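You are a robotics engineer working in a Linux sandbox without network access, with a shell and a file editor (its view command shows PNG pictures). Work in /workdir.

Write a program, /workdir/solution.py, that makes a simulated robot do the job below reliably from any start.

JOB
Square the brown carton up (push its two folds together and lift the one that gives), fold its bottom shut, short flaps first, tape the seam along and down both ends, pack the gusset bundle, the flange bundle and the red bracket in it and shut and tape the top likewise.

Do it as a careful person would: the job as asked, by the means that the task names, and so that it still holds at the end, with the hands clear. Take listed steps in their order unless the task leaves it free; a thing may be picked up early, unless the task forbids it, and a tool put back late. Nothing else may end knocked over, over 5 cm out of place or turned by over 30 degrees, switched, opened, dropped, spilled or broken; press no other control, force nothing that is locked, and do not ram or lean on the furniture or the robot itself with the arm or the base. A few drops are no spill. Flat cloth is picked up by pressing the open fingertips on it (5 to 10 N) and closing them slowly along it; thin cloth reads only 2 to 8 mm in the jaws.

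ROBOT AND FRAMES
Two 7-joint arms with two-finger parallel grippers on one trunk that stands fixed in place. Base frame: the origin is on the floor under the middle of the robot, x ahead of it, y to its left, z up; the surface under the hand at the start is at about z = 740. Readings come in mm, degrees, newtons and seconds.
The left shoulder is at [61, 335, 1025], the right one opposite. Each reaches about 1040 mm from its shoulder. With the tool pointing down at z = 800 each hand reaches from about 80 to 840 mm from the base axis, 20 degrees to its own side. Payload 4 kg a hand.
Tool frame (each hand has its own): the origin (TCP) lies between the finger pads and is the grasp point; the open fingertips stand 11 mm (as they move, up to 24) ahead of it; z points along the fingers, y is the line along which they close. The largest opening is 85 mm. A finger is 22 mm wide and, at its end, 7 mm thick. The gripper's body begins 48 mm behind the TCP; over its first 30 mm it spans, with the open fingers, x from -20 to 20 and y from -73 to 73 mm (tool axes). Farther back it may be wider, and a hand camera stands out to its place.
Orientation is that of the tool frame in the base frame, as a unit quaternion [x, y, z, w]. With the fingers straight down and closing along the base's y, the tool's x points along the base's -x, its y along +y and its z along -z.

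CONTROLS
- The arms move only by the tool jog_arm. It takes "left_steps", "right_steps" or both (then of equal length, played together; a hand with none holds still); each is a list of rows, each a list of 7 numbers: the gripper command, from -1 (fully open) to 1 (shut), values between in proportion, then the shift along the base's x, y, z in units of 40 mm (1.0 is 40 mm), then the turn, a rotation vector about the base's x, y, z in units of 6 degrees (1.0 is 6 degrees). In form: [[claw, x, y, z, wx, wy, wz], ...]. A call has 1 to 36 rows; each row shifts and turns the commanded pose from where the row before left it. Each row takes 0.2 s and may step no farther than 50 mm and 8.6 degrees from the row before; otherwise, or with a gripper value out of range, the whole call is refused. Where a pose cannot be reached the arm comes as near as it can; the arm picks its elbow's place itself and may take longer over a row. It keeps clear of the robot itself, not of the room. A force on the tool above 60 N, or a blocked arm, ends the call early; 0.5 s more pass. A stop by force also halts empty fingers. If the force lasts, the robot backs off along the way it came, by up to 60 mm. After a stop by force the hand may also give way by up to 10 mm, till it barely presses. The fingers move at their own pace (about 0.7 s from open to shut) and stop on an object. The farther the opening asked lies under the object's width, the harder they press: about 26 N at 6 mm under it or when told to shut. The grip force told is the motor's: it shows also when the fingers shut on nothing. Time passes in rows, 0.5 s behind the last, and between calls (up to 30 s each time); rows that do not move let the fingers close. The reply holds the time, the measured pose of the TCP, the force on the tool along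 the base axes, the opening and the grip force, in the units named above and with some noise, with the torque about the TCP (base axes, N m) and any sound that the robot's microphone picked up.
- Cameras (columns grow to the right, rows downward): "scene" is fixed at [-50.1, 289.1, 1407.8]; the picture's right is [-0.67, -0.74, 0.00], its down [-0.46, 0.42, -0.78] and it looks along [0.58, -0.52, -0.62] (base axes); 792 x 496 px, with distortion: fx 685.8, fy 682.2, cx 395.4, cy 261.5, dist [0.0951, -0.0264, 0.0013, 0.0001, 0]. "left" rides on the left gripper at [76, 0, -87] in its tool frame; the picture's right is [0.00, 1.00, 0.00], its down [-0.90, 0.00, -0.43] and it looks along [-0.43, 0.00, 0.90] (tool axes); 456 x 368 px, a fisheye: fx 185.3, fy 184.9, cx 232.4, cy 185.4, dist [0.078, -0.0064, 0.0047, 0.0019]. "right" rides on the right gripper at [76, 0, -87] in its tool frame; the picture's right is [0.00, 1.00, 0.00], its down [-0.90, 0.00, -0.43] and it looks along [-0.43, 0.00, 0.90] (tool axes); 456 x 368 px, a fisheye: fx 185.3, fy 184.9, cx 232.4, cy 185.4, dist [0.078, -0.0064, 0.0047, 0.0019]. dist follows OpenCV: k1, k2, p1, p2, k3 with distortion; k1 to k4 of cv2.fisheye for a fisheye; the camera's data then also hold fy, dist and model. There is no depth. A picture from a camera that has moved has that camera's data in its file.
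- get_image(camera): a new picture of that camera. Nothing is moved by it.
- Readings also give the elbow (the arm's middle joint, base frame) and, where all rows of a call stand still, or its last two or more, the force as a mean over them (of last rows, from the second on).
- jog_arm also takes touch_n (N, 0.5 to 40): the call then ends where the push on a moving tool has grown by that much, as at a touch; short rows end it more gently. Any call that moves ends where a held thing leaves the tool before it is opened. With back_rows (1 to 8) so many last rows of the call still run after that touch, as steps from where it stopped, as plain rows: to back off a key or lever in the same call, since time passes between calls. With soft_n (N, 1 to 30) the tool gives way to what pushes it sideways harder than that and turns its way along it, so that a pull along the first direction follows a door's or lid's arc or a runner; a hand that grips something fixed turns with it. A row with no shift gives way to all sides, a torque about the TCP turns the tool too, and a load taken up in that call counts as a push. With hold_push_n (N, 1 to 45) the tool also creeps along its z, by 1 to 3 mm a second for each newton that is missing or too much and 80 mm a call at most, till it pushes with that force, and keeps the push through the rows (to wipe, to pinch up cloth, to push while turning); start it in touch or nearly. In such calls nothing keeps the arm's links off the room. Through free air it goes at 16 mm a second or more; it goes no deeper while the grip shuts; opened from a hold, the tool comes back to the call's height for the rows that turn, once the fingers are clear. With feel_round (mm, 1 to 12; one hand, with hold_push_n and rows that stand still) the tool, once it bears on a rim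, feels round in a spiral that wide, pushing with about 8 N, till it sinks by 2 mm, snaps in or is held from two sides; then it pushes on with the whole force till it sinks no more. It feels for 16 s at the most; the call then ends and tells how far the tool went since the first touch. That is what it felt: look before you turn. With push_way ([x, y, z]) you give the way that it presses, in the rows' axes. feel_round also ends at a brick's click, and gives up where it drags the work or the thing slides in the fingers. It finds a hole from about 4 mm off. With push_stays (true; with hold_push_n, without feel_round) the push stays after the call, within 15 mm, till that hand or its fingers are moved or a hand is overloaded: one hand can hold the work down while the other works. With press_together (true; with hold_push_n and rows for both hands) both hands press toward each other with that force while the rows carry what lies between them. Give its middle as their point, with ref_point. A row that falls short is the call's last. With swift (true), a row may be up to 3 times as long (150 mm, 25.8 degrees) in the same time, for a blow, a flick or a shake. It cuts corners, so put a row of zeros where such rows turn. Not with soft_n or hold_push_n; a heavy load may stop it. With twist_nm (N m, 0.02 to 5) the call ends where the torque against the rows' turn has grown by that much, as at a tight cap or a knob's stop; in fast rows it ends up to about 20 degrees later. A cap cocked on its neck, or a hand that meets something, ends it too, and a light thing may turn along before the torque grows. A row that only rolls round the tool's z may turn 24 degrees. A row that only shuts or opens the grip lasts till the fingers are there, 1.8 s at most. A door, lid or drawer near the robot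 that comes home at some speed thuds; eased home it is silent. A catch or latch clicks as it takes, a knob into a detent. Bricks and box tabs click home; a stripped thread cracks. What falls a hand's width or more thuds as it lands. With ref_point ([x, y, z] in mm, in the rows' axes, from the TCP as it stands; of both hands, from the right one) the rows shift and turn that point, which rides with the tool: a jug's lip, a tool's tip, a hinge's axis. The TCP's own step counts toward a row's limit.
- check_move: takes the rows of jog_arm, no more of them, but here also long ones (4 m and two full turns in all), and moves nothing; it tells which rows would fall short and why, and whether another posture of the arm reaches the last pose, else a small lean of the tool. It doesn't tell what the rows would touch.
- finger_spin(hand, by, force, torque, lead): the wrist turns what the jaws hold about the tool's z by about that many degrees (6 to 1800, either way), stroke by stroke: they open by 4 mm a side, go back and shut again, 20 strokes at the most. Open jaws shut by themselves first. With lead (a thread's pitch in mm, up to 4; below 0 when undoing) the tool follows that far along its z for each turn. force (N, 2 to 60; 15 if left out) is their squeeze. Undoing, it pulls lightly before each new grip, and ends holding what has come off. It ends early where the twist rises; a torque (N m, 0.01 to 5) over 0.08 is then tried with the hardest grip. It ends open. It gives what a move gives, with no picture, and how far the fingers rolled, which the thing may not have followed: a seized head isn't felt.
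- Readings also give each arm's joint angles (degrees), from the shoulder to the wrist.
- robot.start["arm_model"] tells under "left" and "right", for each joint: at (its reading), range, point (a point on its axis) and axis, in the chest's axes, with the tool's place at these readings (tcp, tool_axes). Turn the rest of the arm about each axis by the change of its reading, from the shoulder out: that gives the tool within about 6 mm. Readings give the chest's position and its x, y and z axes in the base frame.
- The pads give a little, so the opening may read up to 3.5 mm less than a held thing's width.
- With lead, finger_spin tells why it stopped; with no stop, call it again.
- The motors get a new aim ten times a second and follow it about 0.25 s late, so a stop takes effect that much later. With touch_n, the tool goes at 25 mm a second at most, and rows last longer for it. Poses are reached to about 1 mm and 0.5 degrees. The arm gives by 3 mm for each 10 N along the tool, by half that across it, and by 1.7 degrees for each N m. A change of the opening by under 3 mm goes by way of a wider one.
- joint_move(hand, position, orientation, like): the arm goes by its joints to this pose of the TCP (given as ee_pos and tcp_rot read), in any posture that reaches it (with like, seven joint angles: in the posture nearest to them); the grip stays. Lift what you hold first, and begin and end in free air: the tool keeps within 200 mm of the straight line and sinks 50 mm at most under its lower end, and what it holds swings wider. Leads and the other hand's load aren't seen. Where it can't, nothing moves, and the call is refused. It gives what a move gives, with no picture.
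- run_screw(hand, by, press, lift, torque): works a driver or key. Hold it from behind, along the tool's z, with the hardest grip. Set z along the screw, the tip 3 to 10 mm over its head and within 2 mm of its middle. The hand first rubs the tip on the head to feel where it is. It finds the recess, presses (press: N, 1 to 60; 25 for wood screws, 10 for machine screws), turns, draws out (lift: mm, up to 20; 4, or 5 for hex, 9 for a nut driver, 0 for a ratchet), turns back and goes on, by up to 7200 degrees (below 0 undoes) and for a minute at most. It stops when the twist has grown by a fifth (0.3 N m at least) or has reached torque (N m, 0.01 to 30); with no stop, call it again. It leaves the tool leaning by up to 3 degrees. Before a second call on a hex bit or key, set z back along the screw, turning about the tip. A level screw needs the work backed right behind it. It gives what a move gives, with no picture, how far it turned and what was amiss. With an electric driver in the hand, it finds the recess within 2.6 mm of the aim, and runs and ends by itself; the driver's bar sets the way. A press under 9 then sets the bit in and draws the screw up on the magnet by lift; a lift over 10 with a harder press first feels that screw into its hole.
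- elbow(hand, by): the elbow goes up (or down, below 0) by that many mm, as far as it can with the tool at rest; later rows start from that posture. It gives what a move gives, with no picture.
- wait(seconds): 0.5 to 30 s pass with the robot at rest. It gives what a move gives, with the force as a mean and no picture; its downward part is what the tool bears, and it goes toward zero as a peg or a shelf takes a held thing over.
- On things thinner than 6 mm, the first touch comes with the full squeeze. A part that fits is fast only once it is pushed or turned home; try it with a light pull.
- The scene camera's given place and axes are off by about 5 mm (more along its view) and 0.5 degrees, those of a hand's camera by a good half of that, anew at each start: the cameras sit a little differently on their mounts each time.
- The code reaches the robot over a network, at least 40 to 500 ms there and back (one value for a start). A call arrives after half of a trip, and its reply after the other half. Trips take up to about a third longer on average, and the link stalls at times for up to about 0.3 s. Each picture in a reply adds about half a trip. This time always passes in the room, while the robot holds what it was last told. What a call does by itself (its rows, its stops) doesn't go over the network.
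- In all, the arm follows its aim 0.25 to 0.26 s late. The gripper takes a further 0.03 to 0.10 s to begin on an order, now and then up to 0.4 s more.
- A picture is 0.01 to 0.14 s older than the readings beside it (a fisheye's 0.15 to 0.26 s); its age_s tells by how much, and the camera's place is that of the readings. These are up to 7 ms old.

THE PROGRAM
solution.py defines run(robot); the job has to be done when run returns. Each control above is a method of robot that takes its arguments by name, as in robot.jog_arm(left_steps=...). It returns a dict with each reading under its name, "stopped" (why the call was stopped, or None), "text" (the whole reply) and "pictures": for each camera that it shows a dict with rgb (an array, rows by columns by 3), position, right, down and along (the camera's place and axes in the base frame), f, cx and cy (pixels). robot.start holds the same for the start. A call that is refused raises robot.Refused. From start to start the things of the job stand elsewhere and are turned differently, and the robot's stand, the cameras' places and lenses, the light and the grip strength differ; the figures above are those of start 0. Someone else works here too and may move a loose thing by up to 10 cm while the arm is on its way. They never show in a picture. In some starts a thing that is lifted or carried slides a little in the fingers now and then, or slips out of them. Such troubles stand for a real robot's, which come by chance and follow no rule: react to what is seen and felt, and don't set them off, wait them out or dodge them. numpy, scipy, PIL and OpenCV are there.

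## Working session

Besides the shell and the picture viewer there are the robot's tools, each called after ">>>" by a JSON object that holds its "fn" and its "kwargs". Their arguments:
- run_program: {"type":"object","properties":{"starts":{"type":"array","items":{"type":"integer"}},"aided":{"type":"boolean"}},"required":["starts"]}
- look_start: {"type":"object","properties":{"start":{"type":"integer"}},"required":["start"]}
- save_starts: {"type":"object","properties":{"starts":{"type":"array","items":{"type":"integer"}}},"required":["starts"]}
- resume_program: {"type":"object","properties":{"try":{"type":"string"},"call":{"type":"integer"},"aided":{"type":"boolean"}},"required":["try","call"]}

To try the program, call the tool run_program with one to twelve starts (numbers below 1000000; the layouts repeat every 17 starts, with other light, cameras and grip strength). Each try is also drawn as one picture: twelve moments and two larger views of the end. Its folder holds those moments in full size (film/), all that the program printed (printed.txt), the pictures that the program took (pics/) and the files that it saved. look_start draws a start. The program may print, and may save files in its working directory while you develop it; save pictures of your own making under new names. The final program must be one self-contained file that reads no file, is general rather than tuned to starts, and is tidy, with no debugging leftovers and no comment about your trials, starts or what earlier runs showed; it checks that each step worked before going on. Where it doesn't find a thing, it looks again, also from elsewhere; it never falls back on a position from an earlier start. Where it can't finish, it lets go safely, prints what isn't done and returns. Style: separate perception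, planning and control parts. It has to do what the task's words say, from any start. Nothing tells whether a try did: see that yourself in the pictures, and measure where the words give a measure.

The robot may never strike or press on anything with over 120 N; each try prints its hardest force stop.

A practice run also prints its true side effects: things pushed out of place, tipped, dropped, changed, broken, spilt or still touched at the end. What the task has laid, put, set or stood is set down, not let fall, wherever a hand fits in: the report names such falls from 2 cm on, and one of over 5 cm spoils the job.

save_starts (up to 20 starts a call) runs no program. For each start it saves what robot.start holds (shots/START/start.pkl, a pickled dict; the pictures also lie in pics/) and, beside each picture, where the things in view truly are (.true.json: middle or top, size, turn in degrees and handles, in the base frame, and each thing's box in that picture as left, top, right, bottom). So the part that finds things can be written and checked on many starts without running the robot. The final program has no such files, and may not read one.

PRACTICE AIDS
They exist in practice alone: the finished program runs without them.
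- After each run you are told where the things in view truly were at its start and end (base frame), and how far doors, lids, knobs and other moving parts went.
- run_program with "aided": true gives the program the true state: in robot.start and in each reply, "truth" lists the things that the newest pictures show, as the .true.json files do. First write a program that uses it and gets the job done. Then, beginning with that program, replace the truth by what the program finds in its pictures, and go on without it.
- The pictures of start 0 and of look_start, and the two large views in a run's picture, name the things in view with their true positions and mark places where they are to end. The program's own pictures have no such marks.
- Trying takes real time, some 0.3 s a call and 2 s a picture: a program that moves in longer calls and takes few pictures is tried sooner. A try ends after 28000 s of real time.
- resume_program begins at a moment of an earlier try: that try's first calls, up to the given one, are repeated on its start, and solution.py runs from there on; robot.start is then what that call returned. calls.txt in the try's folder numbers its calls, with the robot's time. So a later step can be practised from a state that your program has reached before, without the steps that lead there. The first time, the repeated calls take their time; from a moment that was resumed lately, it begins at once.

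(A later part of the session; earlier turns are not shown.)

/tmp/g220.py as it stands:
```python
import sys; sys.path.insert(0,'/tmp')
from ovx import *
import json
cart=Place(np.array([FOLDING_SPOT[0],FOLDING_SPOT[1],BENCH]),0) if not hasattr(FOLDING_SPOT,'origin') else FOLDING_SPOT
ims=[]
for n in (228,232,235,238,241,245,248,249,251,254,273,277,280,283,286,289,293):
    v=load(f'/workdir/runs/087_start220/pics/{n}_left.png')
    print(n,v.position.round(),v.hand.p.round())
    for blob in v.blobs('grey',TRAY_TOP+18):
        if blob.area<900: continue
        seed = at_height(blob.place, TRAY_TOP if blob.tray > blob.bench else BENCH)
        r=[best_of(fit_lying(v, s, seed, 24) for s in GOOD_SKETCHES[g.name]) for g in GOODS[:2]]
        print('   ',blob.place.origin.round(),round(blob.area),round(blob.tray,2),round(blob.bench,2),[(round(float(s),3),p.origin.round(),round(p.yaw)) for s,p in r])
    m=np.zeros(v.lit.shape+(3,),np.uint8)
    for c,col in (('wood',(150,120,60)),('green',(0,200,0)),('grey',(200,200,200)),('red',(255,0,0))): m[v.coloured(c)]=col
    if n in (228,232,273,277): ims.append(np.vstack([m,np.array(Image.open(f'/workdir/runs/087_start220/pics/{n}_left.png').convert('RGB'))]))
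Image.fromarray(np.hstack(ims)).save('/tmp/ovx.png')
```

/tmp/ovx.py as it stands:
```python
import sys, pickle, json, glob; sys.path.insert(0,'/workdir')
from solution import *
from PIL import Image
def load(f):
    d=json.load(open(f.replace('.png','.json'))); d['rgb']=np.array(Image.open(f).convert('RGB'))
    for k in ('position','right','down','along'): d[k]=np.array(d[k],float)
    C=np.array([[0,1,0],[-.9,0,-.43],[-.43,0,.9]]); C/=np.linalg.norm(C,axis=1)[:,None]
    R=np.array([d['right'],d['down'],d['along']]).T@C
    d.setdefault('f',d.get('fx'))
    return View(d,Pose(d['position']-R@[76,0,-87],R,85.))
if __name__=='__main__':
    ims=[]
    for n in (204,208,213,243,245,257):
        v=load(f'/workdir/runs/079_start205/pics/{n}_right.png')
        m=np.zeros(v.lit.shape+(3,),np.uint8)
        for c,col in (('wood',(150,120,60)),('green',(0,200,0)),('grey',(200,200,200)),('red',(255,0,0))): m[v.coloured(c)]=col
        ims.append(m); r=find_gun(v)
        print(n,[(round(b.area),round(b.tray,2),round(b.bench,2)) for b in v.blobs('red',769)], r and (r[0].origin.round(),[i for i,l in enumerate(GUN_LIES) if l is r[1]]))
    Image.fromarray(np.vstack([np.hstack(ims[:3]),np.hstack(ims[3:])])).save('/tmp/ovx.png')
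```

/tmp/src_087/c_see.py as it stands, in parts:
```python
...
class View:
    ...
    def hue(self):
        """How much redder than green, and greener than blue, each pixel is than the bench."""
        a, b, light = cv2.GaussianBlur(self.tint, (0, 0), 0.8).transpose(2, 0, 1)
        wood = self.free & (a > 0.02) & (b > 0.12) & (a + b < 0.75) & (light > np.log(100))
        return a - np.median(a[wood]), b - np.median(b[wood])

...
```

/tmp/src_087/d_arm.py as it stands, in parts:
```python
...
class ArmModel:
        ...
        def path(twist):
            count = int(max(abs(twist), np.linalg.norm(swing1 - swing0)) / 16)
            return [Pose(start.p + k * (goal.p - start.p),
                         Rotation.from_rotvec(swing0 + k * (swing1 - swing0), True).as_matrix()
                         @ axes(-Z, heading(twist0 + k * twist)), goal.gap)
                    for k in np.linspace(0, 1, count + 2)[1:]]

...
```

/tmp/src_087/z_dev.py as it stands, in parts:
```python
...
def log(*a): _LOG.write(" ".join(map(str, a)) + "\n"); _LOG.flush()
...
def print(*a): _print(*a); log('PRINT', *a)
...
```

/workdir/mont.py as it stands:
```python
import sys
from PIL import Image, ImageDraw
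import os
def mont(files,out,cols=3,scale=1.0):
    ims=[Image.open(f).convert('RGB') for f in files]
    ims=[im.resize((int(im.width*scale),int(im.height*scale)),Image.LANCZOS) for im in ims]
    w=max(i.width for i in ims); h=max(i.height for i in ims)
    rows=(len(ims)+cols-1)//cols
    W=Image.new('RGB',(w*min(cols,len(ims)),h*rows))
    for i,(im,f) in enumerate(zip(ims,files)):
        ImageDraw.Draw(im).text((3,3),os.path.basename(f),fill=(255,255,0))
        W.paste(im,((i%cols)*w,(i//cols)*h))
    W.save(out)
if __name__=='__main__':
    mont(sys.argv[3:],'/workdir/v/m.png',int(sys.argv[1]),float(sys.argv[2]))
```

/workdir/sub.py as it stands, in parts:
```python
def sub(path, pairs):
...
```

```bash
cd /workdir && cat > /tmp/cast2.py <<'E'
import sys; sys.path.insert(0,'/tmp')
from ovx import *
import glob,re,os,warnings; warnings.simplefilter('ignore')
def old(a,b,l): 
    w=(a > 0.02) & (b > 0.12) & (a + b < 0.75) & (l > np.log(100)); return np.median(a[w]),np.median(b[w])
def new1(a,b,l):
    w=(a > -0.1) & (b > 0.12) & (a+b>0.1)& (a + b < 0.75) & (l > np.log(100)); return np.median(a[w]),np.median(b[w])
def new2(a,b,l):
    w=(a > -0.1) & (b > 0.12) & (a + b < 0.75) & (l > np.log(80)); w&=l>=np.median(l[w]); return np.median(a[w]),np.median(b[w])
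def new3(a,b,l):
    w=(a > -0.12) & (b > 0.12) & (a + b < 0.75) & (l > np.log(100)); return np.median(a[w]),np.median(b[w])
E_=[old,new1,new2,new3]
res=[]
for d in sorted(glob.glob('/workdir/runs/079_start*')+glob.glob('/workdir/runs/087_start*')):
    for cam in ('left','right'):
        fs=sorted(glob.glob(d+f'/pics/*_{cam}.png'))[:40]
        R=[]
        for f in fs:
            v=load(f); t=cv2.GaussianBlur(v.tint,(0,0),0.8)[::2,::2][v.free[::2,::2]]
            R.append([e(*t.T) for e in E_])
        R=np.array(R); ref=np.nanmedian(R[:,2],0)
        err=np.nan_to_num(np.abs(R-ref).max(2),nan=9)
        print(os.path.basename(d),cam,ref.round(2),err.max(0).round(2),[os.path.basename(fs[i])[:3] for i in err.argmax(0)],flush=True)
E
time python3 /tmp/cast2.py
```

```text
079_start200 left [0.13 0.25] [0.03 0.03 0.03 0.03] ['069', '069', '314', '069']
079_start200 right [0.1  0.25] [0.02 0.02 0.02 0.02] ['375', '375', '087', '375']
079_start201 left [0.2  0.28] [0.03 0.02 0.02 0.02] ['068', '068', '310', '068']
079_start201 right [0.18 0.31] [0.02 0.02 0.03 0.02] ['034', '034', '034', '034']
079_start202 left [0.16 0.25] [0.04 0.04 0.03 0.04] ['069', '069', '275', '069']
079_start202 right [0.12 0.22] [0.05 0.05 0.03 0.05] ['123', '123', '088', '123']
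079_start203 left [0.14 0.26] [0.03 0.03 0.03 0.03] ['116', '116', '242', '116']
079_start203 right [0.18 0.29] [0.05 0.05 0.08 0.05] ['368', '368', '071', '368']
079_start204 left [0.1  0.24] [0.03 0.03 0.03 0.03] ['112', '112', '261', '112']
079_start204 right [0.06 0.24] [0.04 0.04 0.04 0.04] ['121', '121', '361', '121']
079_start205 left [0.12 0.29] [0.03 0.03 0.06 0.05] ['771', '719', '719', '719']
079_start205 right [0.01 0.28] [0.17 0.16 0.11 0.16] ['091', '091', '036', '091']
079_start206 left [0.14 0.29] [0.03 0.02 0.02 0.02] ['070', '114', '055', '114']
079_start206 right [0.16 0.3 ] [0.01 0.01 0.02 0.01] ['363', '363', '014', '363']
079_start207 left [0.11 0.23] [0.03 0.03 0.02 0.03] ['117', '117', '237', '117']
079_start207 right [0.14 0.26] [0.05 0.05 0.1  0.05] ['357', '357', '072', '357']
079_start208 left [0.11 0.23] [0.04 0.04 0.02 0.04] ['313', '313', '069', '313']
079_start208 right [0.14 0.25] [0.02 0.02 0.02 0.02] ['031', '031', '031', '031']
079_start209 left [0.09 0.22] [0.03 0.03 0.02 0.03] ['070', '353', '070', '353']
079_start209 right [0.11 0.24] [0.01 0.01 0.02 0.01] ['402', '402', '055', '402']
079_start210 left [0.16 0.24] [0.03 0.03 0.02 0.03] ['066', '066', '229', '066']
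079_start210 right [0.15 0.24] [0.01 0.01 0.02 0.01] ['358', '358', '324', '358']
079_start211 left [0.1  0.23] [0.04 0.04 0.02 0.04] ['309', '309', '230', '309']
079_start211 right [0.13 0.24] [0.02 0.02 0.04 0.02] ['357', '357', '036', '357']
087_start212 left [0.09 0.2 ] [0.03 0.03 0.02 0.03] ['070', '070', '229', '070']
087_start212 right [0.09 0.21] [0.01 0.01 0.02 0.01] ['357', '357', '010', '357']
087_start213 left [0.12 0.22] [0.03 0.03 0.02 0.03] ['075', '075', '059', '075']
087_start213 right [0.17 0.27] [0.04 0.04 0.04 0.04] ['130', '130', '373', '130']
087_start214 left [0.12 0.25] [0.03 0.03 0.03 0.03] ['116', '116', '261', '116']
087_start214 right [0.16 0.28] [0.03 0.03 0.03 0.03] ['361', '361', '033', '361']
087_start215 left [0.13 0.22] [0.03 0.03 0.02 0.03] ['083', '083', '047', '083']
087_start215 right [0.12 0.22] [0.02 0.02 0.02 0.02] ['372', '372', '009', '372']
087_start216 left [0.11 0.23] [0.03 0.03 0.03 0.03] ['117', '117', '268', '117']
087_start216 right [0.1  0.22] [0.02 0.02 0.03 0.02] ['390', '390', '039', '390']
087_start217 left [0.14 0.31] [0.03 0.04 0.05 0.05] ['295', '052', '052', '052']
087_start217 right [0.1 0.3] [0.03 0.03 0.03 0.03] ['120', '120', '296', '120']
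087_start218 left [0.14 0.27] [0.04 0.03 0.03 0.03] ['070', '312', '012', '312']
087_start218 right [0.12 0.3 ] [0.02 0.02 0.02 0.02] ['360', '360', '034', '360']
087_start219 left [0.09 0.24] [0.03 0.03 0.02 0.03] ['308', '308', '115', '308']
087_start219 right [0.14 0.26] [0.02 0.02 0.02 0.02] ['355', '355', '010', '355']
087_start220 left [-0.02  0.17] [9.   0.03 0.02 0.03] ['277', '069', '069', '069']
087_start220 right [0.1  0.24] [0.05 0.05 0.04 0.05] ['123', '123', '123', '123']
087_start221 left [0.14 0.25] [0.05 0.05 0.05 0.05] ['067', '067', '000', '067']
087_start221 right [0.18 0.3 ] [0.05 0.05 0.07 0.05] ['355', '355', '121', '355']
087_start222 left [0.12 0.22] [0.03 0.03 0.02 0.03] ['087', '087', '267', '087']
087_start222 right [0.13 0.25] [0.04 0.04 0.05 0.04] ['373', '373', '373', '373']
087_start223 left [0.17 0.3 ] [0.03 0.03 0.02 0.03] ['110', '110', '110', '110']
087_start223 right [0.1  0.26] [0.04 0.04 0.02 0.04] ['372', '372', '011', '372']
real	0m48.838s
user	0m42.724s
sys	0m5.020s
```

```bash
cd /workdir && python3 - <<'E'
from sub import sub
sub('src/c_see.py',[("""        wood = self.free & (a > 0.02) & (b > 0.12) & (a + b < 0.75) & (light > np.log(100))
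""","""        wood = (self.free & (a > -0.1) & (b > 0.11) & (a + b > 0.08) & (a + b < 0.75)
                & (light > np.log(100)))
""")])
E
./build.sh && md5sum solution.py && python3 /tmp/g220.py 2>&1 | grep -v "0.0 0.5" | head -50; ls runs/087_start212 runs/087_start212/film; cat /tmp/mont.py
```

```text
7333439478e386208e8593c6ee2d6697  solution.py
228 [ 528.  117. 1161.] [ 459.  149. 1074.]
    [684. 192. 763.] 2864 0.99 0.0 [(0.949, array([684., 192., 745.]), 90), (0.755, array([680., 186., 745.]), 56)]
    [592. 194. 763.] 2692 1.0 0.0 [(0.791, array([588., 191., 745.]), 244), (0.994, array([589., 191., 745.]), -90)]
    [ 236. -112.  763.] 1470 0.0 0.49 [(0.682, array([216., -87., 740.]), -28), (0.625, array([ 210., -100.,  740.]), -110)]
232 [682. 243. 957.] [682. 168. 870.]
    [683. 196. 763.] 2932 0.98 0.0 [(0.994, array([680., 195., 745.]), 90), (0.639, array([682., 189., 745.]), 54)]
    [583. 194. 763.] 3298 0.99 0.0 [(0.749, array([578., 186., 745.]), -115), (0.998, array([584., 194., 745.]), -90)]
235 [ 528.  118. 1161.] [ 460.  149. 1074.]
    [684. 192. 763.] 2832 0.99 0.0 [(0.986, array([684., 193., 745.]), 90), (0.764, array([681., 186., 745.]), 237)]
    [592. 194. 763.] 2732 1.0 0.0 [(0.785, array([588., 190., 745.]), 244), (0.993, array([589., 192., 745.]), 270)]
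    [ 670. -104.  763.] 8526 0.0 0.44 [(0.577, array([655., -86., 740.]), -115), (0.498, array([658., -84., 740.]), -86)]
238 [682. 246. 957.] [683. 170. 870.]
    [682. 196. 763.] 2904 0.99 0.0 [(0.993, array([680., 194., 745.]), 90), (0.625, array([688., 204., 745.]), 51)]
    [584. 194. 763.] 3176 0.96 0.02 [(0.795, array([579., 189., 745.]), 246), (0.998, array([584., 194., 745.]), 90)]
241 [ 529.  117. 1161.] [ 460.  149. 1074.]
    [685. 192. 763.] 2812 0.98 0.0 [(0.962, array([683., 191., 745.]), 91), (0.764, array([680., 186., 745.]), 235)]
    [592. 195. 763.] 2692 0.99 0.01 [(0.79, array([587., 188., 745.]), 245), (0.992, array([589., 192., 745.]), 90)]
    [ 672. -106.  763.] 8478 0.0 0.42 [(0.55, array([653., -87., 740.]), 238), (0.5, array([657., -84., 740.]), -87)]
245 [682. 244. 959.] [682. 168. 872.]
    [682. 197. 763.] 2912 0.99 0.0 [(0.993, array([679., 194., 745.]), 90), (0.641, array([682., 190., 745.]), 233)]
    [583. 195. 763.] 3130 0.96 0.03 [(0.77, array([580., 189., 745.]), 245), (0.998, array([584., 194., 745.]), 90)]
248 [ 440. -195. 1161.] [ 396. -133. 1074.]
    [591. 195. 763.] 2588 0.97 0.02 [(0.798, array([583., 201., 745.]), 126), (0.942, array([588., 190., 745.]), 270)]
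    [682. 186. 763.] 2996 0.93 0.05 [(0.919, array([684., 195., 745.]), 88), (0.754, array([675., 168., 745.]), 233)]
249 [ 440. -195. 1161.] [ 396. -133. 1074.]
    [592. 193. 763.] 2582 0.96 0.02 [(0.794, array([594., 182., 745.]), 282), (0.942, array([587., 190., 745.]), 91)]
    [682. 185. 763.] 2946 0.93 0.05 [(0.923, array([683., 188., 745.]), 92), (0.823, array([678., 179., 745.]), 233)]
251 [ 525.  118. 1162.] [ 456.  150. 1075.]
    [685. 193. 763.] 2818 0.99 0.0 [(0.967, array([684., 191., 745.]), 90), (0.762, array([680., 185., 745.]), 56)]
    [592. 194. 763.] 2694 1.0 0.0 [(0.812, array([588., 191., 745.]), 244), (0.995, array([589., 192., 745.]), 270)]
254 [682. 245. 959.] [682. 169. 872.]
    [682. 196. 763.] 2930 0.99 0.0 [(0.994, array([680., 195., 745.]), 90), (0.627, array([683., 188., 745.]), 231)]
    [583. 194. 763.] 3146 0.99 0.0 [(0.744, array([593., 195., 745.]), 48), (0.998, array([584., 194., 745.]), -90)]
273 [ 527.  118. 1162.] [ 459.  149. 1074.]
    [592. 194. 763.] 2698 1.0 0.0 [(0.809, array([588., 190., 745.]), 245), (0.994, array([589., 192., 745.]), 90)]
    [ 677. -106.  763.] 8666 0.0 0.39 [(0.579, array([654., -85., 740.]), 245), (0.497, array([658., -83., 740.]), -83)]
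    [ 445. -253.  763.] 3052 0.0 0.98 [(0.966, array([ 440., -259.,  740.]), 363), (0.844, array([ 454., -262.,  740.]), 140)]
277 [587. 267. 958.] [588. 191. 871.]
    [587. 197. 763.] 2816 0.81 0.0 [(0.719, array([583., 192., 745.]), 240), (0.998, array([585., 194., 745.]), 270)]
280 [ 528.  117. 1162.] [ 460.  149. 1074.]
    [592. 195. 763.] 2728 0.99 0.01 [(0.798, array([588., 191., 745.]), 244), (0.994, array([589., 192., 745.]), 90)]
    [ 670. -106.  763.] 8572 0.0 0.45 [(0.6, array([678., -80., 740.]), -20), (0.505, array([657., -84., 740.]), 94)]
    [ 444. -254.  763.] 3058 0.0 0.99 [(0.962, array([ 442., -260.,  740.]), 362), (0.833, array([ 454., -262.,  740.]), 141)]
283 [590. 268. 960.] [590. 192. 873.]
    [586. 197. 763.] 2832 0.81 0.0 [(0.758, array([583., 190., 745.]), 236), (0.998, array([585., 195., 745.]), 270)]
286 [ 528.  117. 1162.] [ 460.  149. 1074.]
    [591. 195. 763.] 2680 0.99 0.01 [(0.773, array([586., 186., 745.]), 245), (0.995, array([589., 192., 745.]), 271)]
    [ 444. -254.  763.] 3044 0.0 0.99 [(0.961, array([ 443., -260.,  740.]), 358), (0.849, array([ 453., -262.,  740.]), 140)]
289 [590. 115. 958.] [589. 191. 871.]
    [330. 334. 763.] 1730 0.0 0.31 [(0.807, array([325., 338., 740.]), 359), (0.802, array([325., 323., 740.]), 360)]
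runs/087_start212:
calls.txt
film
film.png
pics
printed.txt
solution.py

runs/087_start212/film:
00_0s.png
01_28s.png
02_65s.png
03_93s.png
04_168s.png
05_225s.png
06_322s.png
07_406s.png
08_564s.png
09_697s.png
10_915s.png
11_982s.png
import sys,glob
from PIL import Image, ImageDraw
out=sys.argv[1]; cols=int(sys.argv[2]); w=int(sys.argv[3]); files=sys.argv[4:]
ims=[Image.open(f).convert('RGB') for f in files]
h=int(w*max(i.height/i.width for i in ims))
rows=(len(ims)+cols-1)//cols
M=Image.new('RGB',(cols*w,rows*h))
for k,(f,i) in enumerate(zip(files,ims)):
    j=i.resize((w,int(w*i.height/i.width)))
    ImageDraw.Draw(j).text((3,3),'/'.join(f.split('/')[-3:]).replace('start',''),fill=(255,255,0))
    M.paste(j,((k%cols)*w,(k//cols)*h))
M.save(out)
```

```bash
cd /workdir && python3 /tmp/mont.py /tmp/e087.png 4 480 $(for n in 212 213 214 215 216 217 218 219 220 221 222 223; do ls runs/087_start$n/film/11_* | head -1; done) && python3 /tmp/mont.py /tmp/h087.png 6 330 $(for n in 212 213 214 215 216 217 218 219 221 222 223; do ls runs/087_start$n/pics/*.png | tail -2; done)
```

```text
(no output)
```

View /tmp/e087.png

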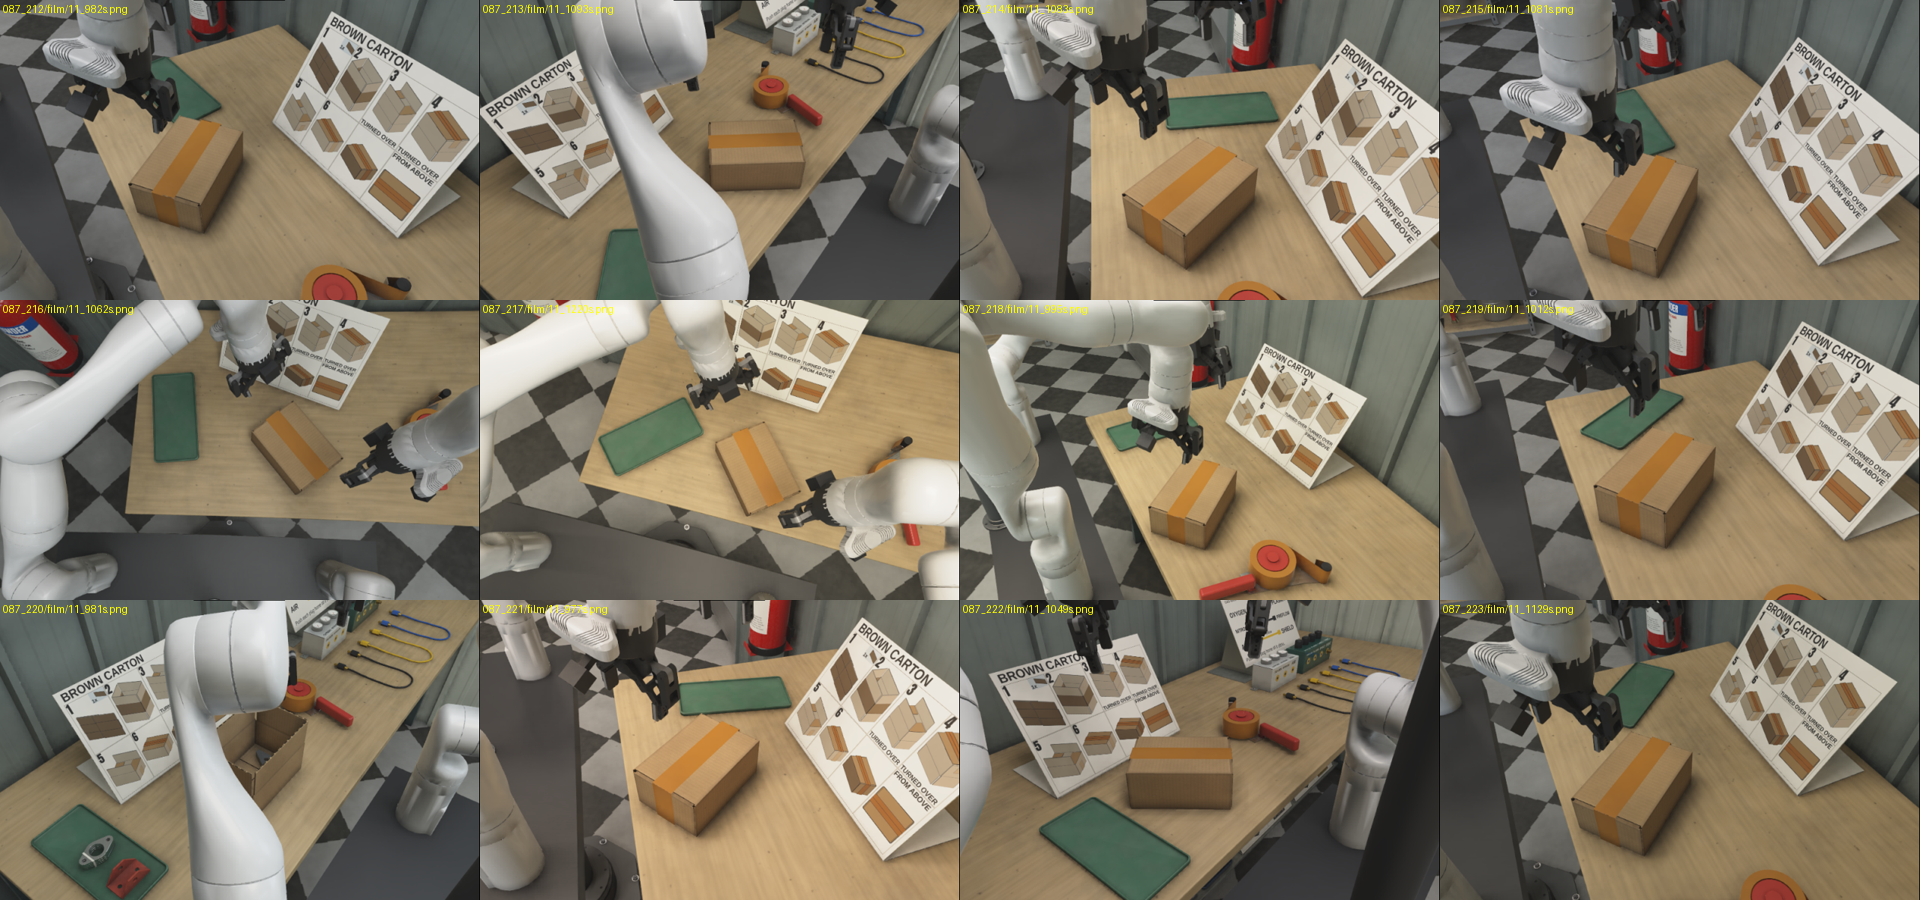

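View /tmp/h087.png

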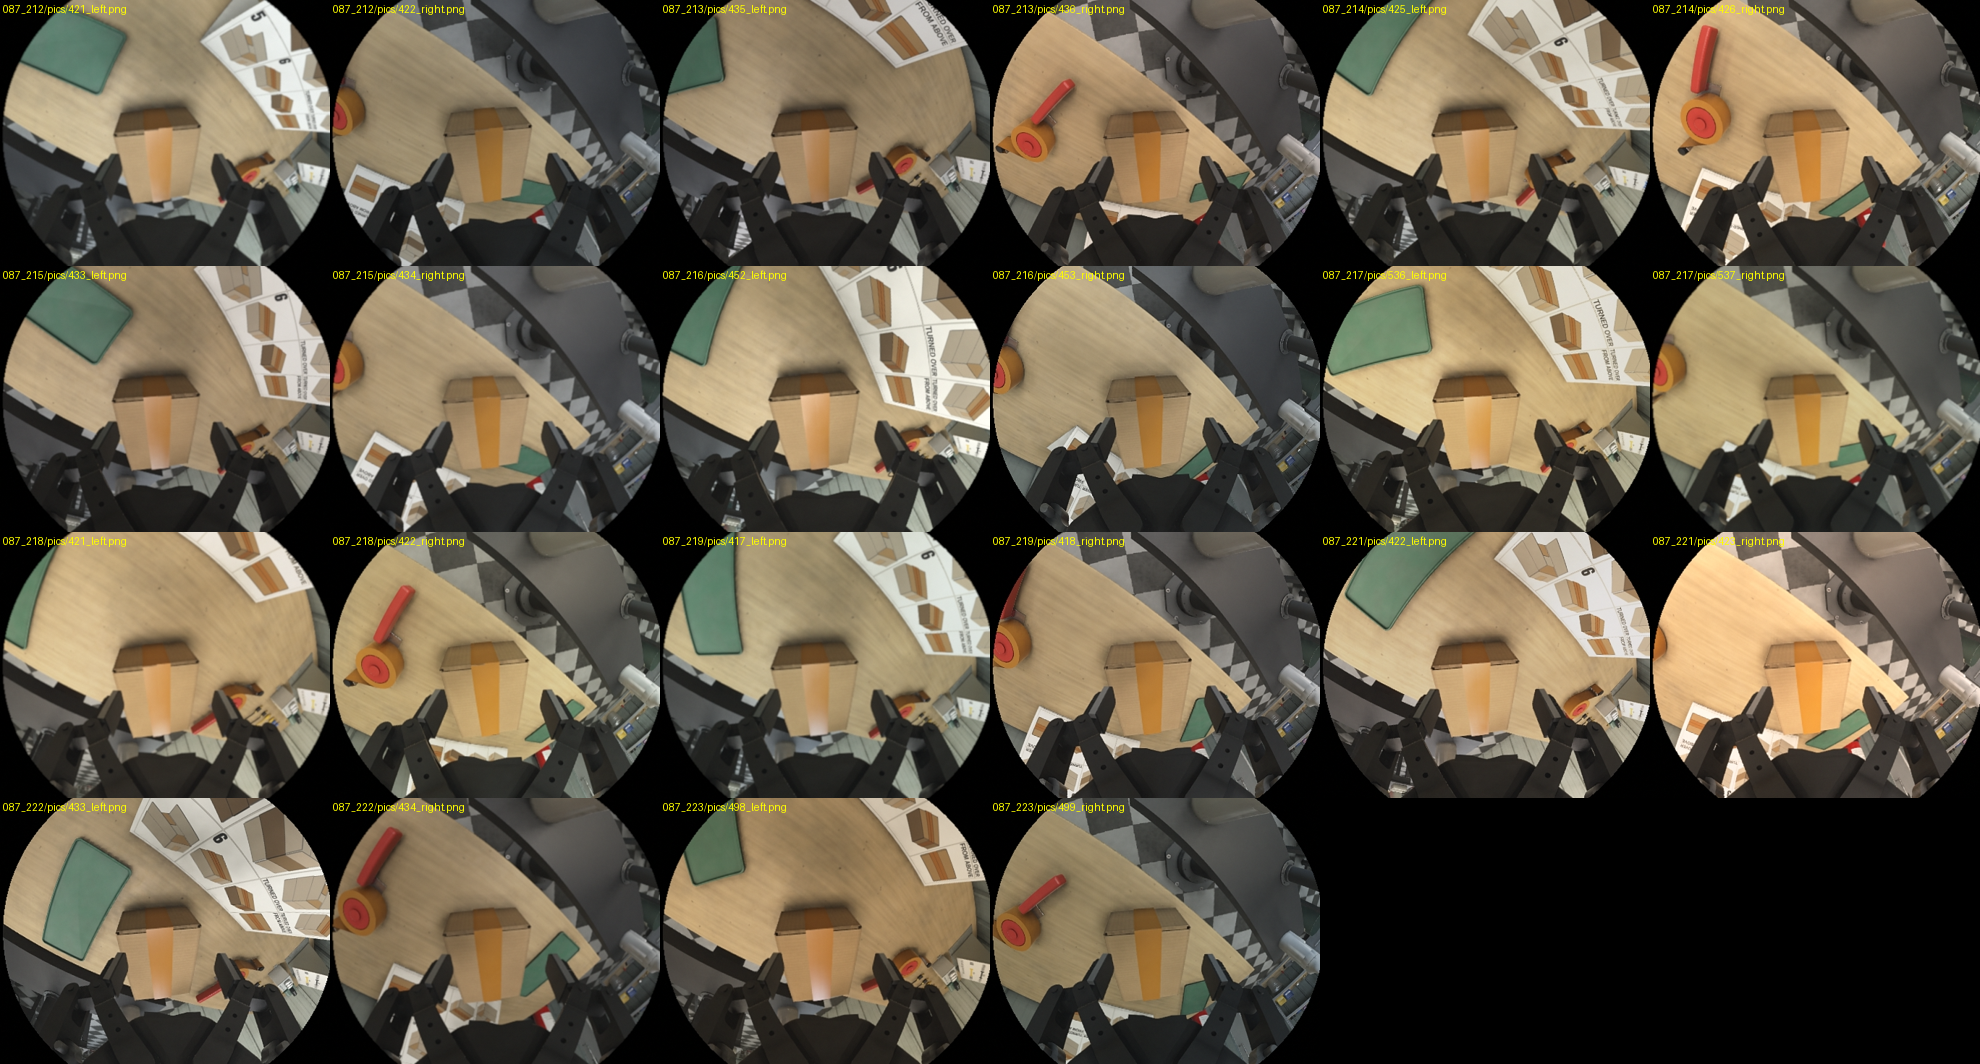

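```bash
cd /workdir && rm -rf /tmp/src_088 && cp -r src /tmp/src_088 && awk 'length>100' solution.py | wc -l; grep -n "truth\|debug\|open(" solution.py; python3 -c "import solution" && md5sum solution.py
```

```text
0
7333439478e386208e8593c6ee2d6697  solution.py
```

>>> {"fn": "run_program", "kwargs": {"starts": [220,224,225,226,227,228,229,230,231,232,233,234]}}

```text
start 220: the program ran to its end; ended at 1054 s after 376 calls; force stops 0; side effects: none; picture: runs/088_start220/film.png
truly, at the start (base frame, mm): brown carton middle [396.0, -166.0, 742.0], turned -109.0 degrees; gusset bundle middle [680.0, 192.0, 754.0], turned 90.0 degrees; brown carton inside top [356.0, -152.0, 818.0], turned -109.0 degrees; flange bundle middle [585.0, 192.0, 757.0], turned 90.0 degrees; red bracket middle [490.0, 192.0, 763.0], turned 90.0 degrees; green goods tray middle [585.0, 192.0, 745.0], turned 90.0 degrees; brown carton back top flap middle [428.0, -336.0, 751.0], turned to 0.0 degrees (shut 90.0, open 0.0); brown carton front top flap middle [477.0, -194.0, 742.0], turned to 0.0 degrees (shut 90.0, open 0.0); brown carton left top flap middle [485.0, -160.0, 748.0], turned to 0.0 degrees (shut 90.0, open 0.0); brown carton back wall middle [346.0, -307.0, 751.0], turned to 178.0 degrees (shut 90.0, open 0.0); brown carton left wall middle [407.0, -132.0, 748.0], turned to 2.0 degrees (shut 90.0, open 0.0); carton leaflet middle [732.0, -151.0, 873.0], turned -95.0 degrees; brown carton back bottom flap middle [265.0, -278.0, 751.0], turned to 0.0 degrees (shut 90.0, open 0.0); brown carton front bottom flap middle [314.0, -137.0, 742.0], turned to 0.0 degrees (shut 90.0, open 0.0); brown carton left bottom flap middle [329.0, -105.0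, 748.0], turned to 0.0 degrees (shut 90.0, open 0.0); red tape gun middle [482.0, -547.0, 769.0], turned -14.0 degrees
truly, at the end (base frame, mm): brown carton middle [475.0, -282.0, 790.0], turned -141.0 degrees; brown carton right top flap middle [371.0, -268.0, 834.0], turned to 90.0 degrees (shut 90.0, open 0.0); brown carton left top flap middle [485.0, -175.0, 834.0], turned to 90.0 degrees (shut 90.0, open 0.0); brown carton back top flap middle [405.0, -190.0, 838.0], turned to 90.3 degrees (shut 90.0, open 0.0); brown carton front top flap middle [451.0, -252.0, 838.0], turned to 90.3 degrees (shut 90.0, open 0.0); brown carton right wall middle [341.0, -291.0, 790.0], turned to 90.6 degrees (shut 90.0, open 0.0); brown carton left wall middle [515.0, -151.0, 790.0], turned to 90.6 degrees (shut 90.0, open 0.0); brown carton back wall middle [381.0, -161.0, 790.0], turned to 89.4 degrees (shut 90.0, open 0.0); carton leaflet middle [732.0, -151.0, 873.0], turned -95.0 degrees; red tape gun middle [479.0, -543.0, 769.0], turned -14.0 degrees
truly, parts that move: brown carton back top flap turns from 90 (shut) to 0 (open) degrees: 0 at the start, -1 to 90.3 on the way, 90.3 at the end; brown carton front top flap turns from 90 (shut) to 0 (open) degrees: 0 at the start, -3.6 to 90.3 on the way, 90.3 at the end; brown carton left top flap turns from 90 (shut) to 0 (open) degrees: 0 at the start, 0 to 142.9 on the way, 90 at the end; brown carton back wall turns from 90 (shut) to 0 (open) degrees: 178 at the start, 45 to 178 on the way, 89.4 at the end; brown carton left wall turns from 90 (shut) to 0 (open) degrees: 2 at the start, 2 to 135 on the way, 90.6 at the end; brown carton back bottom flap turns from 90 (shut) to 0 (open) degrees: 0 at the start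, 0 to 90.5 on the way, 90 at the end; brown carton front bottom flap turns from 90 (shut) to 0 (open) degrees: 0 at the start, 0 to 90.7 on the way, 90 at the end; brown carton left bottom flap turns from 90 (shut) to 0 (open) degrees: 0 at the start, 0 to 155.9 on the way, 89.7 at the end
The carton is packed, shut and taped.

start 224: the program ran to its end; ended at 1020 s after 374 calls; force stops 0; side effects: none; picture: runs/088_start224/film.png
truly, at the start (base frame, mm): brown carton middle [408.0, -134.0, 742.0], turned -112.0 degrees; gusset bundle middle [585.0, 104.0, 754.0], turned 91.0 degrees; brown carton inside top [369.0, -118.0, 818.0], turned -112.0 degrees; flange bundle middle [490.0, 102.0, 757.0], turned 91.0 degrees; red bracket middle [395.0, 100.0, 763.0], turned 91.0 degrees; carton leaflet middle [699.0, -201.0, 873.0], turned -88.0 degrees; red tape gun middle [470.0, -516.0, 769.0], turned -5.0 degrees; brown carton back top flap middle [433.0, -305.0, 751.0], turned to 0.0 degrees (shut 90.0, open 0.0); green goods tray middle [490.0, 102.0, 745.0], turned 91.0 degrees; brown carton front top flap middle [488.0, -166.0, 742.0], turned to 0.0 degrees (shut 90.0, open 0.0); brown carton back wall middle [352.0, -273.0, 751.0], turned to 178.0 degrees (shut 90.0, open 0.0); brown carton left top flap middle [498.0, -132.0, 748.0], turned to 0.0 degrees (shut 90.0, open 0.0); brown carton left wall middle [421.0, -101.0, 748.0], turned to 2.0 degrees (shut 90.0, open 0.0); brown carton back bottom flap middle [272.0, -241.0, 751.0], turned to 0.0 degrees (shut 90.0, open 0.0); brown carton left bottom flap middle [344.0, -71.0, 748.0], turned to 0.0 degrees (shut 90.0, open 0.0); brown carton front bottom flap middle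 [328.0, -102.0, 742.0], turned to 0.0 degrees (shut 90.0, open 0.0)
truly, at the end (base frame, mm): brown carton middle [475.0, -281.0, 790.0], turned -141.0 degrees; brown carton left top flap middle [484.0, -175.0, 834.0], turned to 90.0 degrees (shut 90.0, open 0.0); brown carton right top flap middle [369.0, -267.0, 834.0], turned to 90.0 degrees (shut 90.0, open 0.0); brown carton back top flap middle [402.0, -191.0, 838.0], turned to 90.3 degrees (shut 90.0, open 0.0); brown carton front top flap middle [451.0, -251.0, 838.0], turned to 90.3 degrees (shut 90.0, open 0.0); brown carton right wall middle [340.0, -291.0, 790.0], turned to 89.9 degrees (shut 90.0, open 0.0); brown carton left wall middle [514.0, -151.0, 790.0], turned to 89.9 degrees (shut 90.0, open 0.0); brown carton back wall middle [378.0, -161.0, 790.0], turned to 90.1 degrees (shut 90.0, open 0.0); carton leaflet middle [699.0, -201.0, 873.0], turned -88.0 degrees; green goods tray middle [490.0, 102.0, 745.0], turned 91.0 degrees; red tape gun middle [457.0, -521.0, 769.0], turned -4.0 degrees
truly, parts that move: brown carton back top flap turns from 90 (shut) to 0 (open) degrees: 0 at the start, -0.2 to 90.3 on the way, 90.3 at the end; brown carton front top flap turns from 90 (shut) to 0 (open) degrees: 0 at the start, -3.1 to 90.3 on the way, 90.3 at the end; brown carton back wall turns from 90 (shut) to 0 (open) degrees: 178 at the start, 45 to 178 on the way, 90.1 at the end; brown carton left top flap turns from 90 (shut) to 0 (open) degrees: 0 at the start, 0 to 142.9 on the way, 90 at the end; brown carton left wall turns from 90 (shut) to 0 (open) degrees: 2 at the start, 2 to 135 on the way, 89.9 at the end; brown carton back bottom flap turns from 90 (shut) to 0 (open) degrees: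 0 at the start, 0 to 90.8 on the way, 90 at the end; brown carton left bottom flap turns from 90 (shut) to 0 (open) degrees: 0 at the start, 0 to 156.4 on the way, 89.7 at the end; brown carton front bottom flap turns from 90 (shut) to 0 (open) degrees: 0 at the start, 0 to 90.8 on the way, 90 at the end
The carton is packed, shut and taped.

start 225: the program ran to its end; ended at 1068 s after 377 calls; force stops 0; side effects: none; picture: runs/088_start225/film.png
truly, at the start (base frame, mm): brown carton middle [424.0, -170.0, 742.0], turned -66.0 degrees; gusset bundle middle [382.0, 123.0, 754.0], turned -60.0 degrees; brown carton inside top [386.0, -187.0, 818.0], turned -66.0 degrees; flange bundle middle [464.0, 171.0, 757.0], turned -60.0 degrees; red bracket middle [547.0, 218.0, 763.0], turned -60.0 degrees; brown carton back wall middle [485.0, -307.0, 751.0], turned to 178.0 degrees (shut 90.0, open 0.0); brown carton back bottom flap middle [406.0, -342.0, 751.0], turned to 0.0 degrees (shut 90.0, open 0.0); brown carton back top flap middle [564.0, -272.0, 751.0], turned to 0.0 degrees (shut 90.0, open 0.0); green goods tray middle [464.0, 171.0, 745.0], turned -60.0 degrees; brown carton front bottom flap middle [345.0, -205.0, 742.0], turned to 0.0 degrees (shut 90.0, open 0.0); brown carton left wall middle [410.0, -138.0, 748.0], turned to 2.0 degrees (shut 90.0, open 0.0); brown carton front top flap middle [503.0, -135.0, 742.0], turned to 0.0 degrees (shut 90.0, open 0.0); brown carton left bottom flap middle [335.0, -171.0, 748.0], turned to 0.0 degrees (shut 90.0, open 0.0); brown carton left top flap middle [486.0, -105.0, 748.0], turned to 0.0 degrees (shut 90.0, open 0.0); red tape gun middle [476.0, -529.0, 769.0],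 turned -8.0 degrees; carton leaflet middle [800.0, -234.0, 873.0], turned -96.0 degrees
truly, at the end (base frame, mm): brown carton middle [474.0, -282.0, 790.0], turned -141.0 degrees; brown carton right top flap middle [368.0, -268.0, 834.0], turned to 90.0 degrees (shut 90.0, open 0.0); brown carton left top flap middle [483.0, -176.0, 834.0], turned to 90.0 degrees (shut 90.0, open 0.0); brown carton back top flap middle [401.0, -192.0, 838.0], turned to 90.3 degrees (shut 90.0, open 0.0); brown carton front top flap middle [450.0, -252.0, 838.0], turned to 90.3 degrees (shut 90.0, open 0.0); brown carton right wall middle [338.0, -292.0, 790.0], turned to 89.5 degrees (shut 90.0, open 0.0); brown carton left wall middle [513.0, -152.0, 790.0], turned to 89.5 degrees (shut 90.0, open 0.0); brown carton back wall middle [377.0, -163.0, 790.0], turned to 90.5 degrees (shut 90.0, open 0.0); carton leaflet middle [800.0, -234.0, 873.0], turned -96.0 degrees; red tape gun middle [466.0, -528.0, 769.0], turned -8.0 degrees; green goods tray middle [464.0, 171.0, 745.0], turned -60.0 degrees
truly, parts that move: brown carton back wall turns from 90 (shut) to 0 (open) degrees: 178 at the start, 45 to 178 on the way, 90.5 at the end; brown carton back bottom flap turns from 90 (shut) to 0 (open) degrees: 0 at the start, 0 to 90.7 on the way, 90 at the end; brown carton back top flap turns from 90 (shut) to 0 (open) degrees: 0 at the start, -0.4 to 90.3 on the way, 90.3 at the end; brown carton front bottom flap turns from 90 (shut) to 0 (open) degrees: 0 at the start, 0 to 90.8 on the way, 90 at the end; brown carton left wall turns from 90 (shut) to 0 (open) degrees: 2 at the start, 2 to 135 on the way, 89.5 at the end; brown carton front top flap turns from 90 (shut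) to 0 (open) degrees: 0 at the start, -5.5 to 90.4 on the way, 90.3 at the end; brown carton left bottom flap turns from 90 (shut) to 0 (open) degrees: 0 at the start, 0 to 160.3 on the way, 89.7 at the end; brown carton left top flap turns from 90 (shut) to 0 (open) degrees: 0 at the start, 0 to 142.3 on the way, 90 at the end
The carton is packed, shut and taped.

start 226: the program ran to its end; ended at 1143 s after 389 calls; force stops 0; side effects: none; picture: runs/088_start226/film.png
truly, at the start (base frame, mm): brown carton middle [491.0, -170.0, 742.0], turned -108.0 degrees; gusset bundle middle [555.0, 228.0, 754.0], turned 137.0 degrees; brown carton inside top [451.0, -157.0, 818.0], turned -108.0 degrees; flange bundle middle [491.0, 158.0, 757.0], turned 137.0 degrees; red bracket middle [427.0, 88.0, 763.0], turned 137.0 degrees; brown carton left wall middle [502.0, -137.0, 748.0], turned to 2.0 degrees (shut 90.0, open 0.0); brown carton back wall middle [443.0, -312.0, 751.0], turned to 178.0 degrees (shut 90.0, open 0.0); brown carton front top flap middle [573.0, -197.0, 742.0], turned to 0.0 degrees (shut 90.0, open 0.0); brown carton left top flap middle [580.0, -163.0, 748.0], turned to 0.0 degrees (shut 90.0, open 0.0); brown carton back top flap middle [525.0, -339.0, 751.0], turned to 0.0 degrees (shut 90.0, open 0.0); brown carton front bottom flap middle [409.0, -142.0, 742.0], turned to 0.0 degrees (shut 90.0, open 0.0); brown carton left bottom flap middle [424.0, -110.0, 748.0], turned to 0.0 degrees (shut 90.0, open 0.0); brown carton back bottom flap middle [361.0, -285.0, 751.0], turned to 0.0 degrees (shut 90.0, open 0.0); brown carton right bottom flap middle [354.0, -319.0, 744.0], turned to -0.0 degrees (shut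 90.0, open 0.0); green goods tray middle [491.0, 158.0, 745.0], turned 137.0 degrees; carton leaflet middle [787.0, -269.0, 873.0], turned -82.0 degrees
truly, at the end (base frame, mm): brown carton middle [476.0, -281.0, 790.0], turned -141.0 degrees; brown carton left top flap middle [485.0, -176.0, 834.0], turned to 90.0 degrees (shut 90.0, open 0.0); brown carton right top flap middle [369.0, -268.0, 834.0], turned to 90.0 degrees (shut 90.0, open 0.0); brown carton back top flap middle [402.0, -192.0, 838.0], turned to 90.3 degrees (shut 90.0, open 0.0); brown carton front top flap middle [452.0, -251.0, 838.0], turned to 90.3 degrees (shut 90.0, open 0.0); brown carton left wall middle [514.0, -151.0, 790.0], turned to 89.4 degrees (shut 90.0, open 0.0); brown carton right wall middle [340.0, -292.0, 790.0], turned to 89.4 degrees (shut 90.0, open 0.0); brown carton back wall middle [378.0, -162.0, 790.0], turned to 90.6 degrees (shut 90.0, open 0.0); red tape gun middle [451.0, -502.0, 769.0], turned -15.0 degrees; carton leaflet middle [787.0, -269.0, 873.0], turned -82.0 degrees; green goods tray middle [491.0, 158.0, 745.0], turned 137.0 degrees
truly, parts that move: brown carton left wall turns from 90 (shut) to 0 (open) degrees: 2 at the start, 2 to 135 on the way, 89.4 at the end; brown carton back wall turns from 90 (shut) to 0 (open) degrees: 178 at the start, 45 to 178 on the way, 90.6 at the end; brown carton front top flap turns from 90 (shut) to 0 (open) degrees: 0 at the start, -1.7 to 90.3 on the way, 90.3 at the end; brown carton left top flap turns from 90 (shut) to 0 (open) degrees: 0 at the start, 0 to 143.7 on the way, 90 at the end; brown carton back top flap turns from 90 (shut) to 0 (open) degrees: 0 at the start, 0 to 90.3 on the way,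 90.3 at the end; brown carton front bottom flap turns from 90 (shut) to 0 (open) degrees: 0 at the start, 0 to 90.8 on the way, 90 at the end; brown carton left bottom flap turns from 90 (shut) to 0 (open) degrees: 0 at the start, 0 to 159.2 on the way, 89.7 at the end; brown carton back bottom flap turns from 90 (shut) to 0 (open) degrees: 0 at the start, 0 to 90.7 on the way, 90 at the end
Not yet done: stand it bottom up.
The carton is packed, shut and taped.

start 227: the program ran to its end; ended at 971 s after 371 calls; force stops 0; side effects: none; picture: runs/088_start227/film.png
truly, at the start (base frame, mm): brown carton middle [416.0, -200.0, 742.0], turned -99.0 degrees; gusset bundle middle [538.0, 181.0, 754.0], turned 147.0 degrees; brown carton inside top [374.0, -194.0, 818.0], turned -99.0 degrees; flange bundle middle [485.0, 102.0, 757.0], turned 147.0 degrees; red bracket middle [433.0, 22.0, 763.0], turned 147.0 degrees; brown carton back top flap middle [479.0, -361.0, 751.0], turned to 0.0 degrees (shut 90.0, open 0.0); brown carton back wall middle [394.0, -348.0, 751.0], turned to 178.0 degrees (shut 90.0, open 0.0); red tape gun middle [477.0, -572.0, 769.0], turned -23.0 degrees; brown carton back bottom flap middle [308.0, -335.0, 751.0], turned to 0.0 degrees (shut 90.0, open 0.0); brown carton front top flap middle [501.0, -213.0, 742.0], turned to 0.0 degrees (shut 90.0, open 0.0); brown carton left top flap middle [503.0, -178.0, 748.0], turned to 0.0 degrees (shut 90.0, open 0.0); green goods tray middle [485.0, 102.0, 745.0], turned 147.0 degrees; brown carton left wall middle [421.0, -165.0, 748.0], turned to 2.0 degrees (shut 90.0, open 0.0); brown carton front bottom flap middle [331.0, -187.0, 742.0], turned to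 0.0 degrees (shut 90.0, open 0.0); brown carton left bottom flap middle [340.0, -153.0, 748.0], turned to 0.0 degrees (shut 90.0, open 0.0); carton leaflet middle [796.0, -260.0, 873.0], turned -89.0 degrees
truly, at the end (base frame, mm): brown carton middle [474.0, -278.0, 790.0], turned -140.0 degrees; brown carton right top flap middle [369.0, -266.0, 834.0], turned to 90.0 degrees (shut 90.0, open 0.0); brown carton left top flap middle [482.0, -171.0, 834.0], turned to 90.0 degrees (shut 90.0, open 0.0); brown carton back top flap middle [401.0, -189.0, 838.0], turned to 90.3 degrees (shut 90.0, open 0.0); brown carton front top flap middle [450.0, -249.0, 838.0], turned to 90.3 degrees (shut 90.0, open 0.0); brown carton right wall middle [339.0, -290.0, 790.0], turned to 90.3 degrees (shut 90.0, open 0.0); brown carton left wall middle [511.0, -147.0, 790.0], turned to 90.3 degrees (shut 90.0, open 0.0); brown carton back wall middle [377.0, -159.0, 790.0], turned to 89.7 degrees (shut 90.0, open 0.0); green goods tray middle [485.0, 101.0, 745.0], turned 147.0 degrees; carton leaflet middle [796.0, -260.0, 873.0], turned -89.0 degrees; red tape gun middle [470.0, -568.0, 769.0], turned -23.0 degrees
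truly, parts that move: brown carton back top flap turns from 90 (shut) to 0 (open) degrees: 0 at the start, 0 to 90.3 on the way, 90.3 at the end; brown carton back wall turns from 90 (shut) to 0 (open) degrees: 178 at the start, 45 to 178 on the way, 89.7 at the end; brown carton back bottom flap turns from 90 (shut) to 0 (open) degrees: 0 at the start, 0 to 90.6 on the way, 90 at the end; brown carton front top flap turns from 90 (shut) to 0 (open) degrees: 0 at the start, -2.8 to 90.3 on the way, 90.3 at the end; brown carton left top flap turns from 90 (shut) to 0 (open) degrees: 0 at the start, 0 to 143 on the way, 90 at the end; brown carton left wall turns from 90 (shut) to 0 (open) degrees: 2 at the start, 2 to 135 on the way, 90.3 at the end; brown carton front bottom flap turns from 90 (shut) to 0 (open) degrees: 0 at the start, 0 to 90.7 on the way, 90 at the end; brown carton left bottom flap turns from 90 (shut) to 0 (open) degrees: 0 at the start, 0 to 156.9 on the way, 89.7 at the end
The carton is packed, shut and taped.

start 228: the program ran to its end; ended at 1008 s after 369 calls; force stops 0; side effects: none; picture: runs/088_start228/film.png
truly, at the start (base frame, mm): brown carton middle [493.0, -79.0, 742.0], turned -66.0 degrees; gusset bundle middle [507.0, 215.0, 754.0], turned -106.0 degrees; brown carton inside top [455.0, -97.0, 818.0], turned -66.0 degrees; flange bundle middle [599.0, 189.0, 757.0], turned -106.0 degrees; red bracket middle [690.0, 164.0, 763.0], turned -106.0 degrees; brown carton back wall middle [556.0, -216.0, 751.0], turned to 178.0 degrees (shut 90.0, open 0.0); brown carton back bottom flap middle [477.0, -251.0, 751.0], turned to 0.0 degrees (shut 90.0, open 0.0); brown carton back top flap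 middle [634.0, -180.0, 751.0], turned to 0.0 degrees (shut 90.0, open 0.0); brown carton left wall middle [479.0, -47.0, 748.0], turned to 2.0 degrees (shut 90.0, open 0.0); brown carton right wall middle [570.0, -248.0, 744.0], turned to 2.0 degrees (shut 90.0, open 0.0); brown carton front bottom flap middle [415.0, -115.0, 742.0], turned to 0.0 degrees (shut 90.0, open 0.0); brown carton front top flap middle [572.0, -43.0, 742.0], turned to 0.0 degrees (shut 90.0, open 0.0); brown carton left bottom flap middle [404.0, -81.0, 748.0], turned to 0.0 degrees (shut 90.0, open 0.0); brown carton left top flap middle [554.0, -13.0, 748.0], turned to 0.0 degrees (shut 90.0, open 0.0); brown carton right bottom flap middle [495.0, -282.0, 744.0], turned to -0.0 degrees (shut 90.0, open 0.0); brown carton right top flap middle [645.0, -213.0, 744.0], turned to -0.0 degrees (shut 90.0, open 0.0)
truly, at the end (base frame, mm): brown carton middle [476.0, -280.0, 790.0], turned -141.0 degrees; brown carton right top flap middle [370.0, -267.0, 834.0], turned to 90.0 degrees (shut 90.0, open 0.0); brown carton left top flap middle [485.0, -174.0, 834.0], turned to 90.0 degrees (shut 90.0, open 0.0); brown carton back top flap middle [403.0, -190.0, 838.0], turned to 90.3 degrees (shut 90.0, open 0.0); brown carton front top flap middle [452.0, -251.0, 838.0], turned to 90.3 degrees (shut 90.0, open 0.0); brown carton right wall middle [340.0, -291.0, 790.0], turned to 89.9 degrees (shut 90.0, open 0.0); brown carton left wall middle [514.0, -150.0, 790.0], turned to 89.9 degrees (shut 90.0, open 0.0); brown carton back wall middle [379.0, -161.0, 790.0], turned to 90.1 degrees (shut 90.0, open 0.0); red tape gun middle [564.0, -507.0, 769.0], turned 21.0 degrees
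truly, parts that move: brown carton back wall turns from 90 (shut) to 0 (open) degrees: 178 at the start, 45 to 178 on the way, 90.1 at the end; brown carton back bottom flap turns from 90 (shut) to 0 (open) degrees: 0 at the start, 0 to 90.7 on the way, 90 at the end; brown carton back top flap turns from 90 (shut) to 0 (open) degrees: 0 at the start, -0.7 to 90.3 on the way, 90.3 at the end; brown carton left wall turns from 90 (shut) to 0 (open) degrees: 2 at the start, 2 to 135 on the way, 89.9 at the end; brown carton right wall turns from 90 (shut) to 0 (open) degrees: 2 at the start, 2 to 135 on the way, 89.9 at the end; brown carton front bottom flap turns from 90 (shut) to 0 (open) degrees: 0 at the start, 0 to 90.7 on the way, 90 at the end; brown carton front top flap turns from 90 (shut) to 0 (open) degrees: 0 at the start, -2.9 to 90.3 on the way, 90.3 at the end; brown carton left bottom flap turns from 90 (shut) to 0 (open) degrees: 0 at the start, 0 to 156.9 on the way, 89.7 at the end
The carton is packed, shut and taped.

start 229: the program ran to its end; ended at 1674 s after 631 calls; force stops 0; side effects: none; picture: runs/088_start229/film.png
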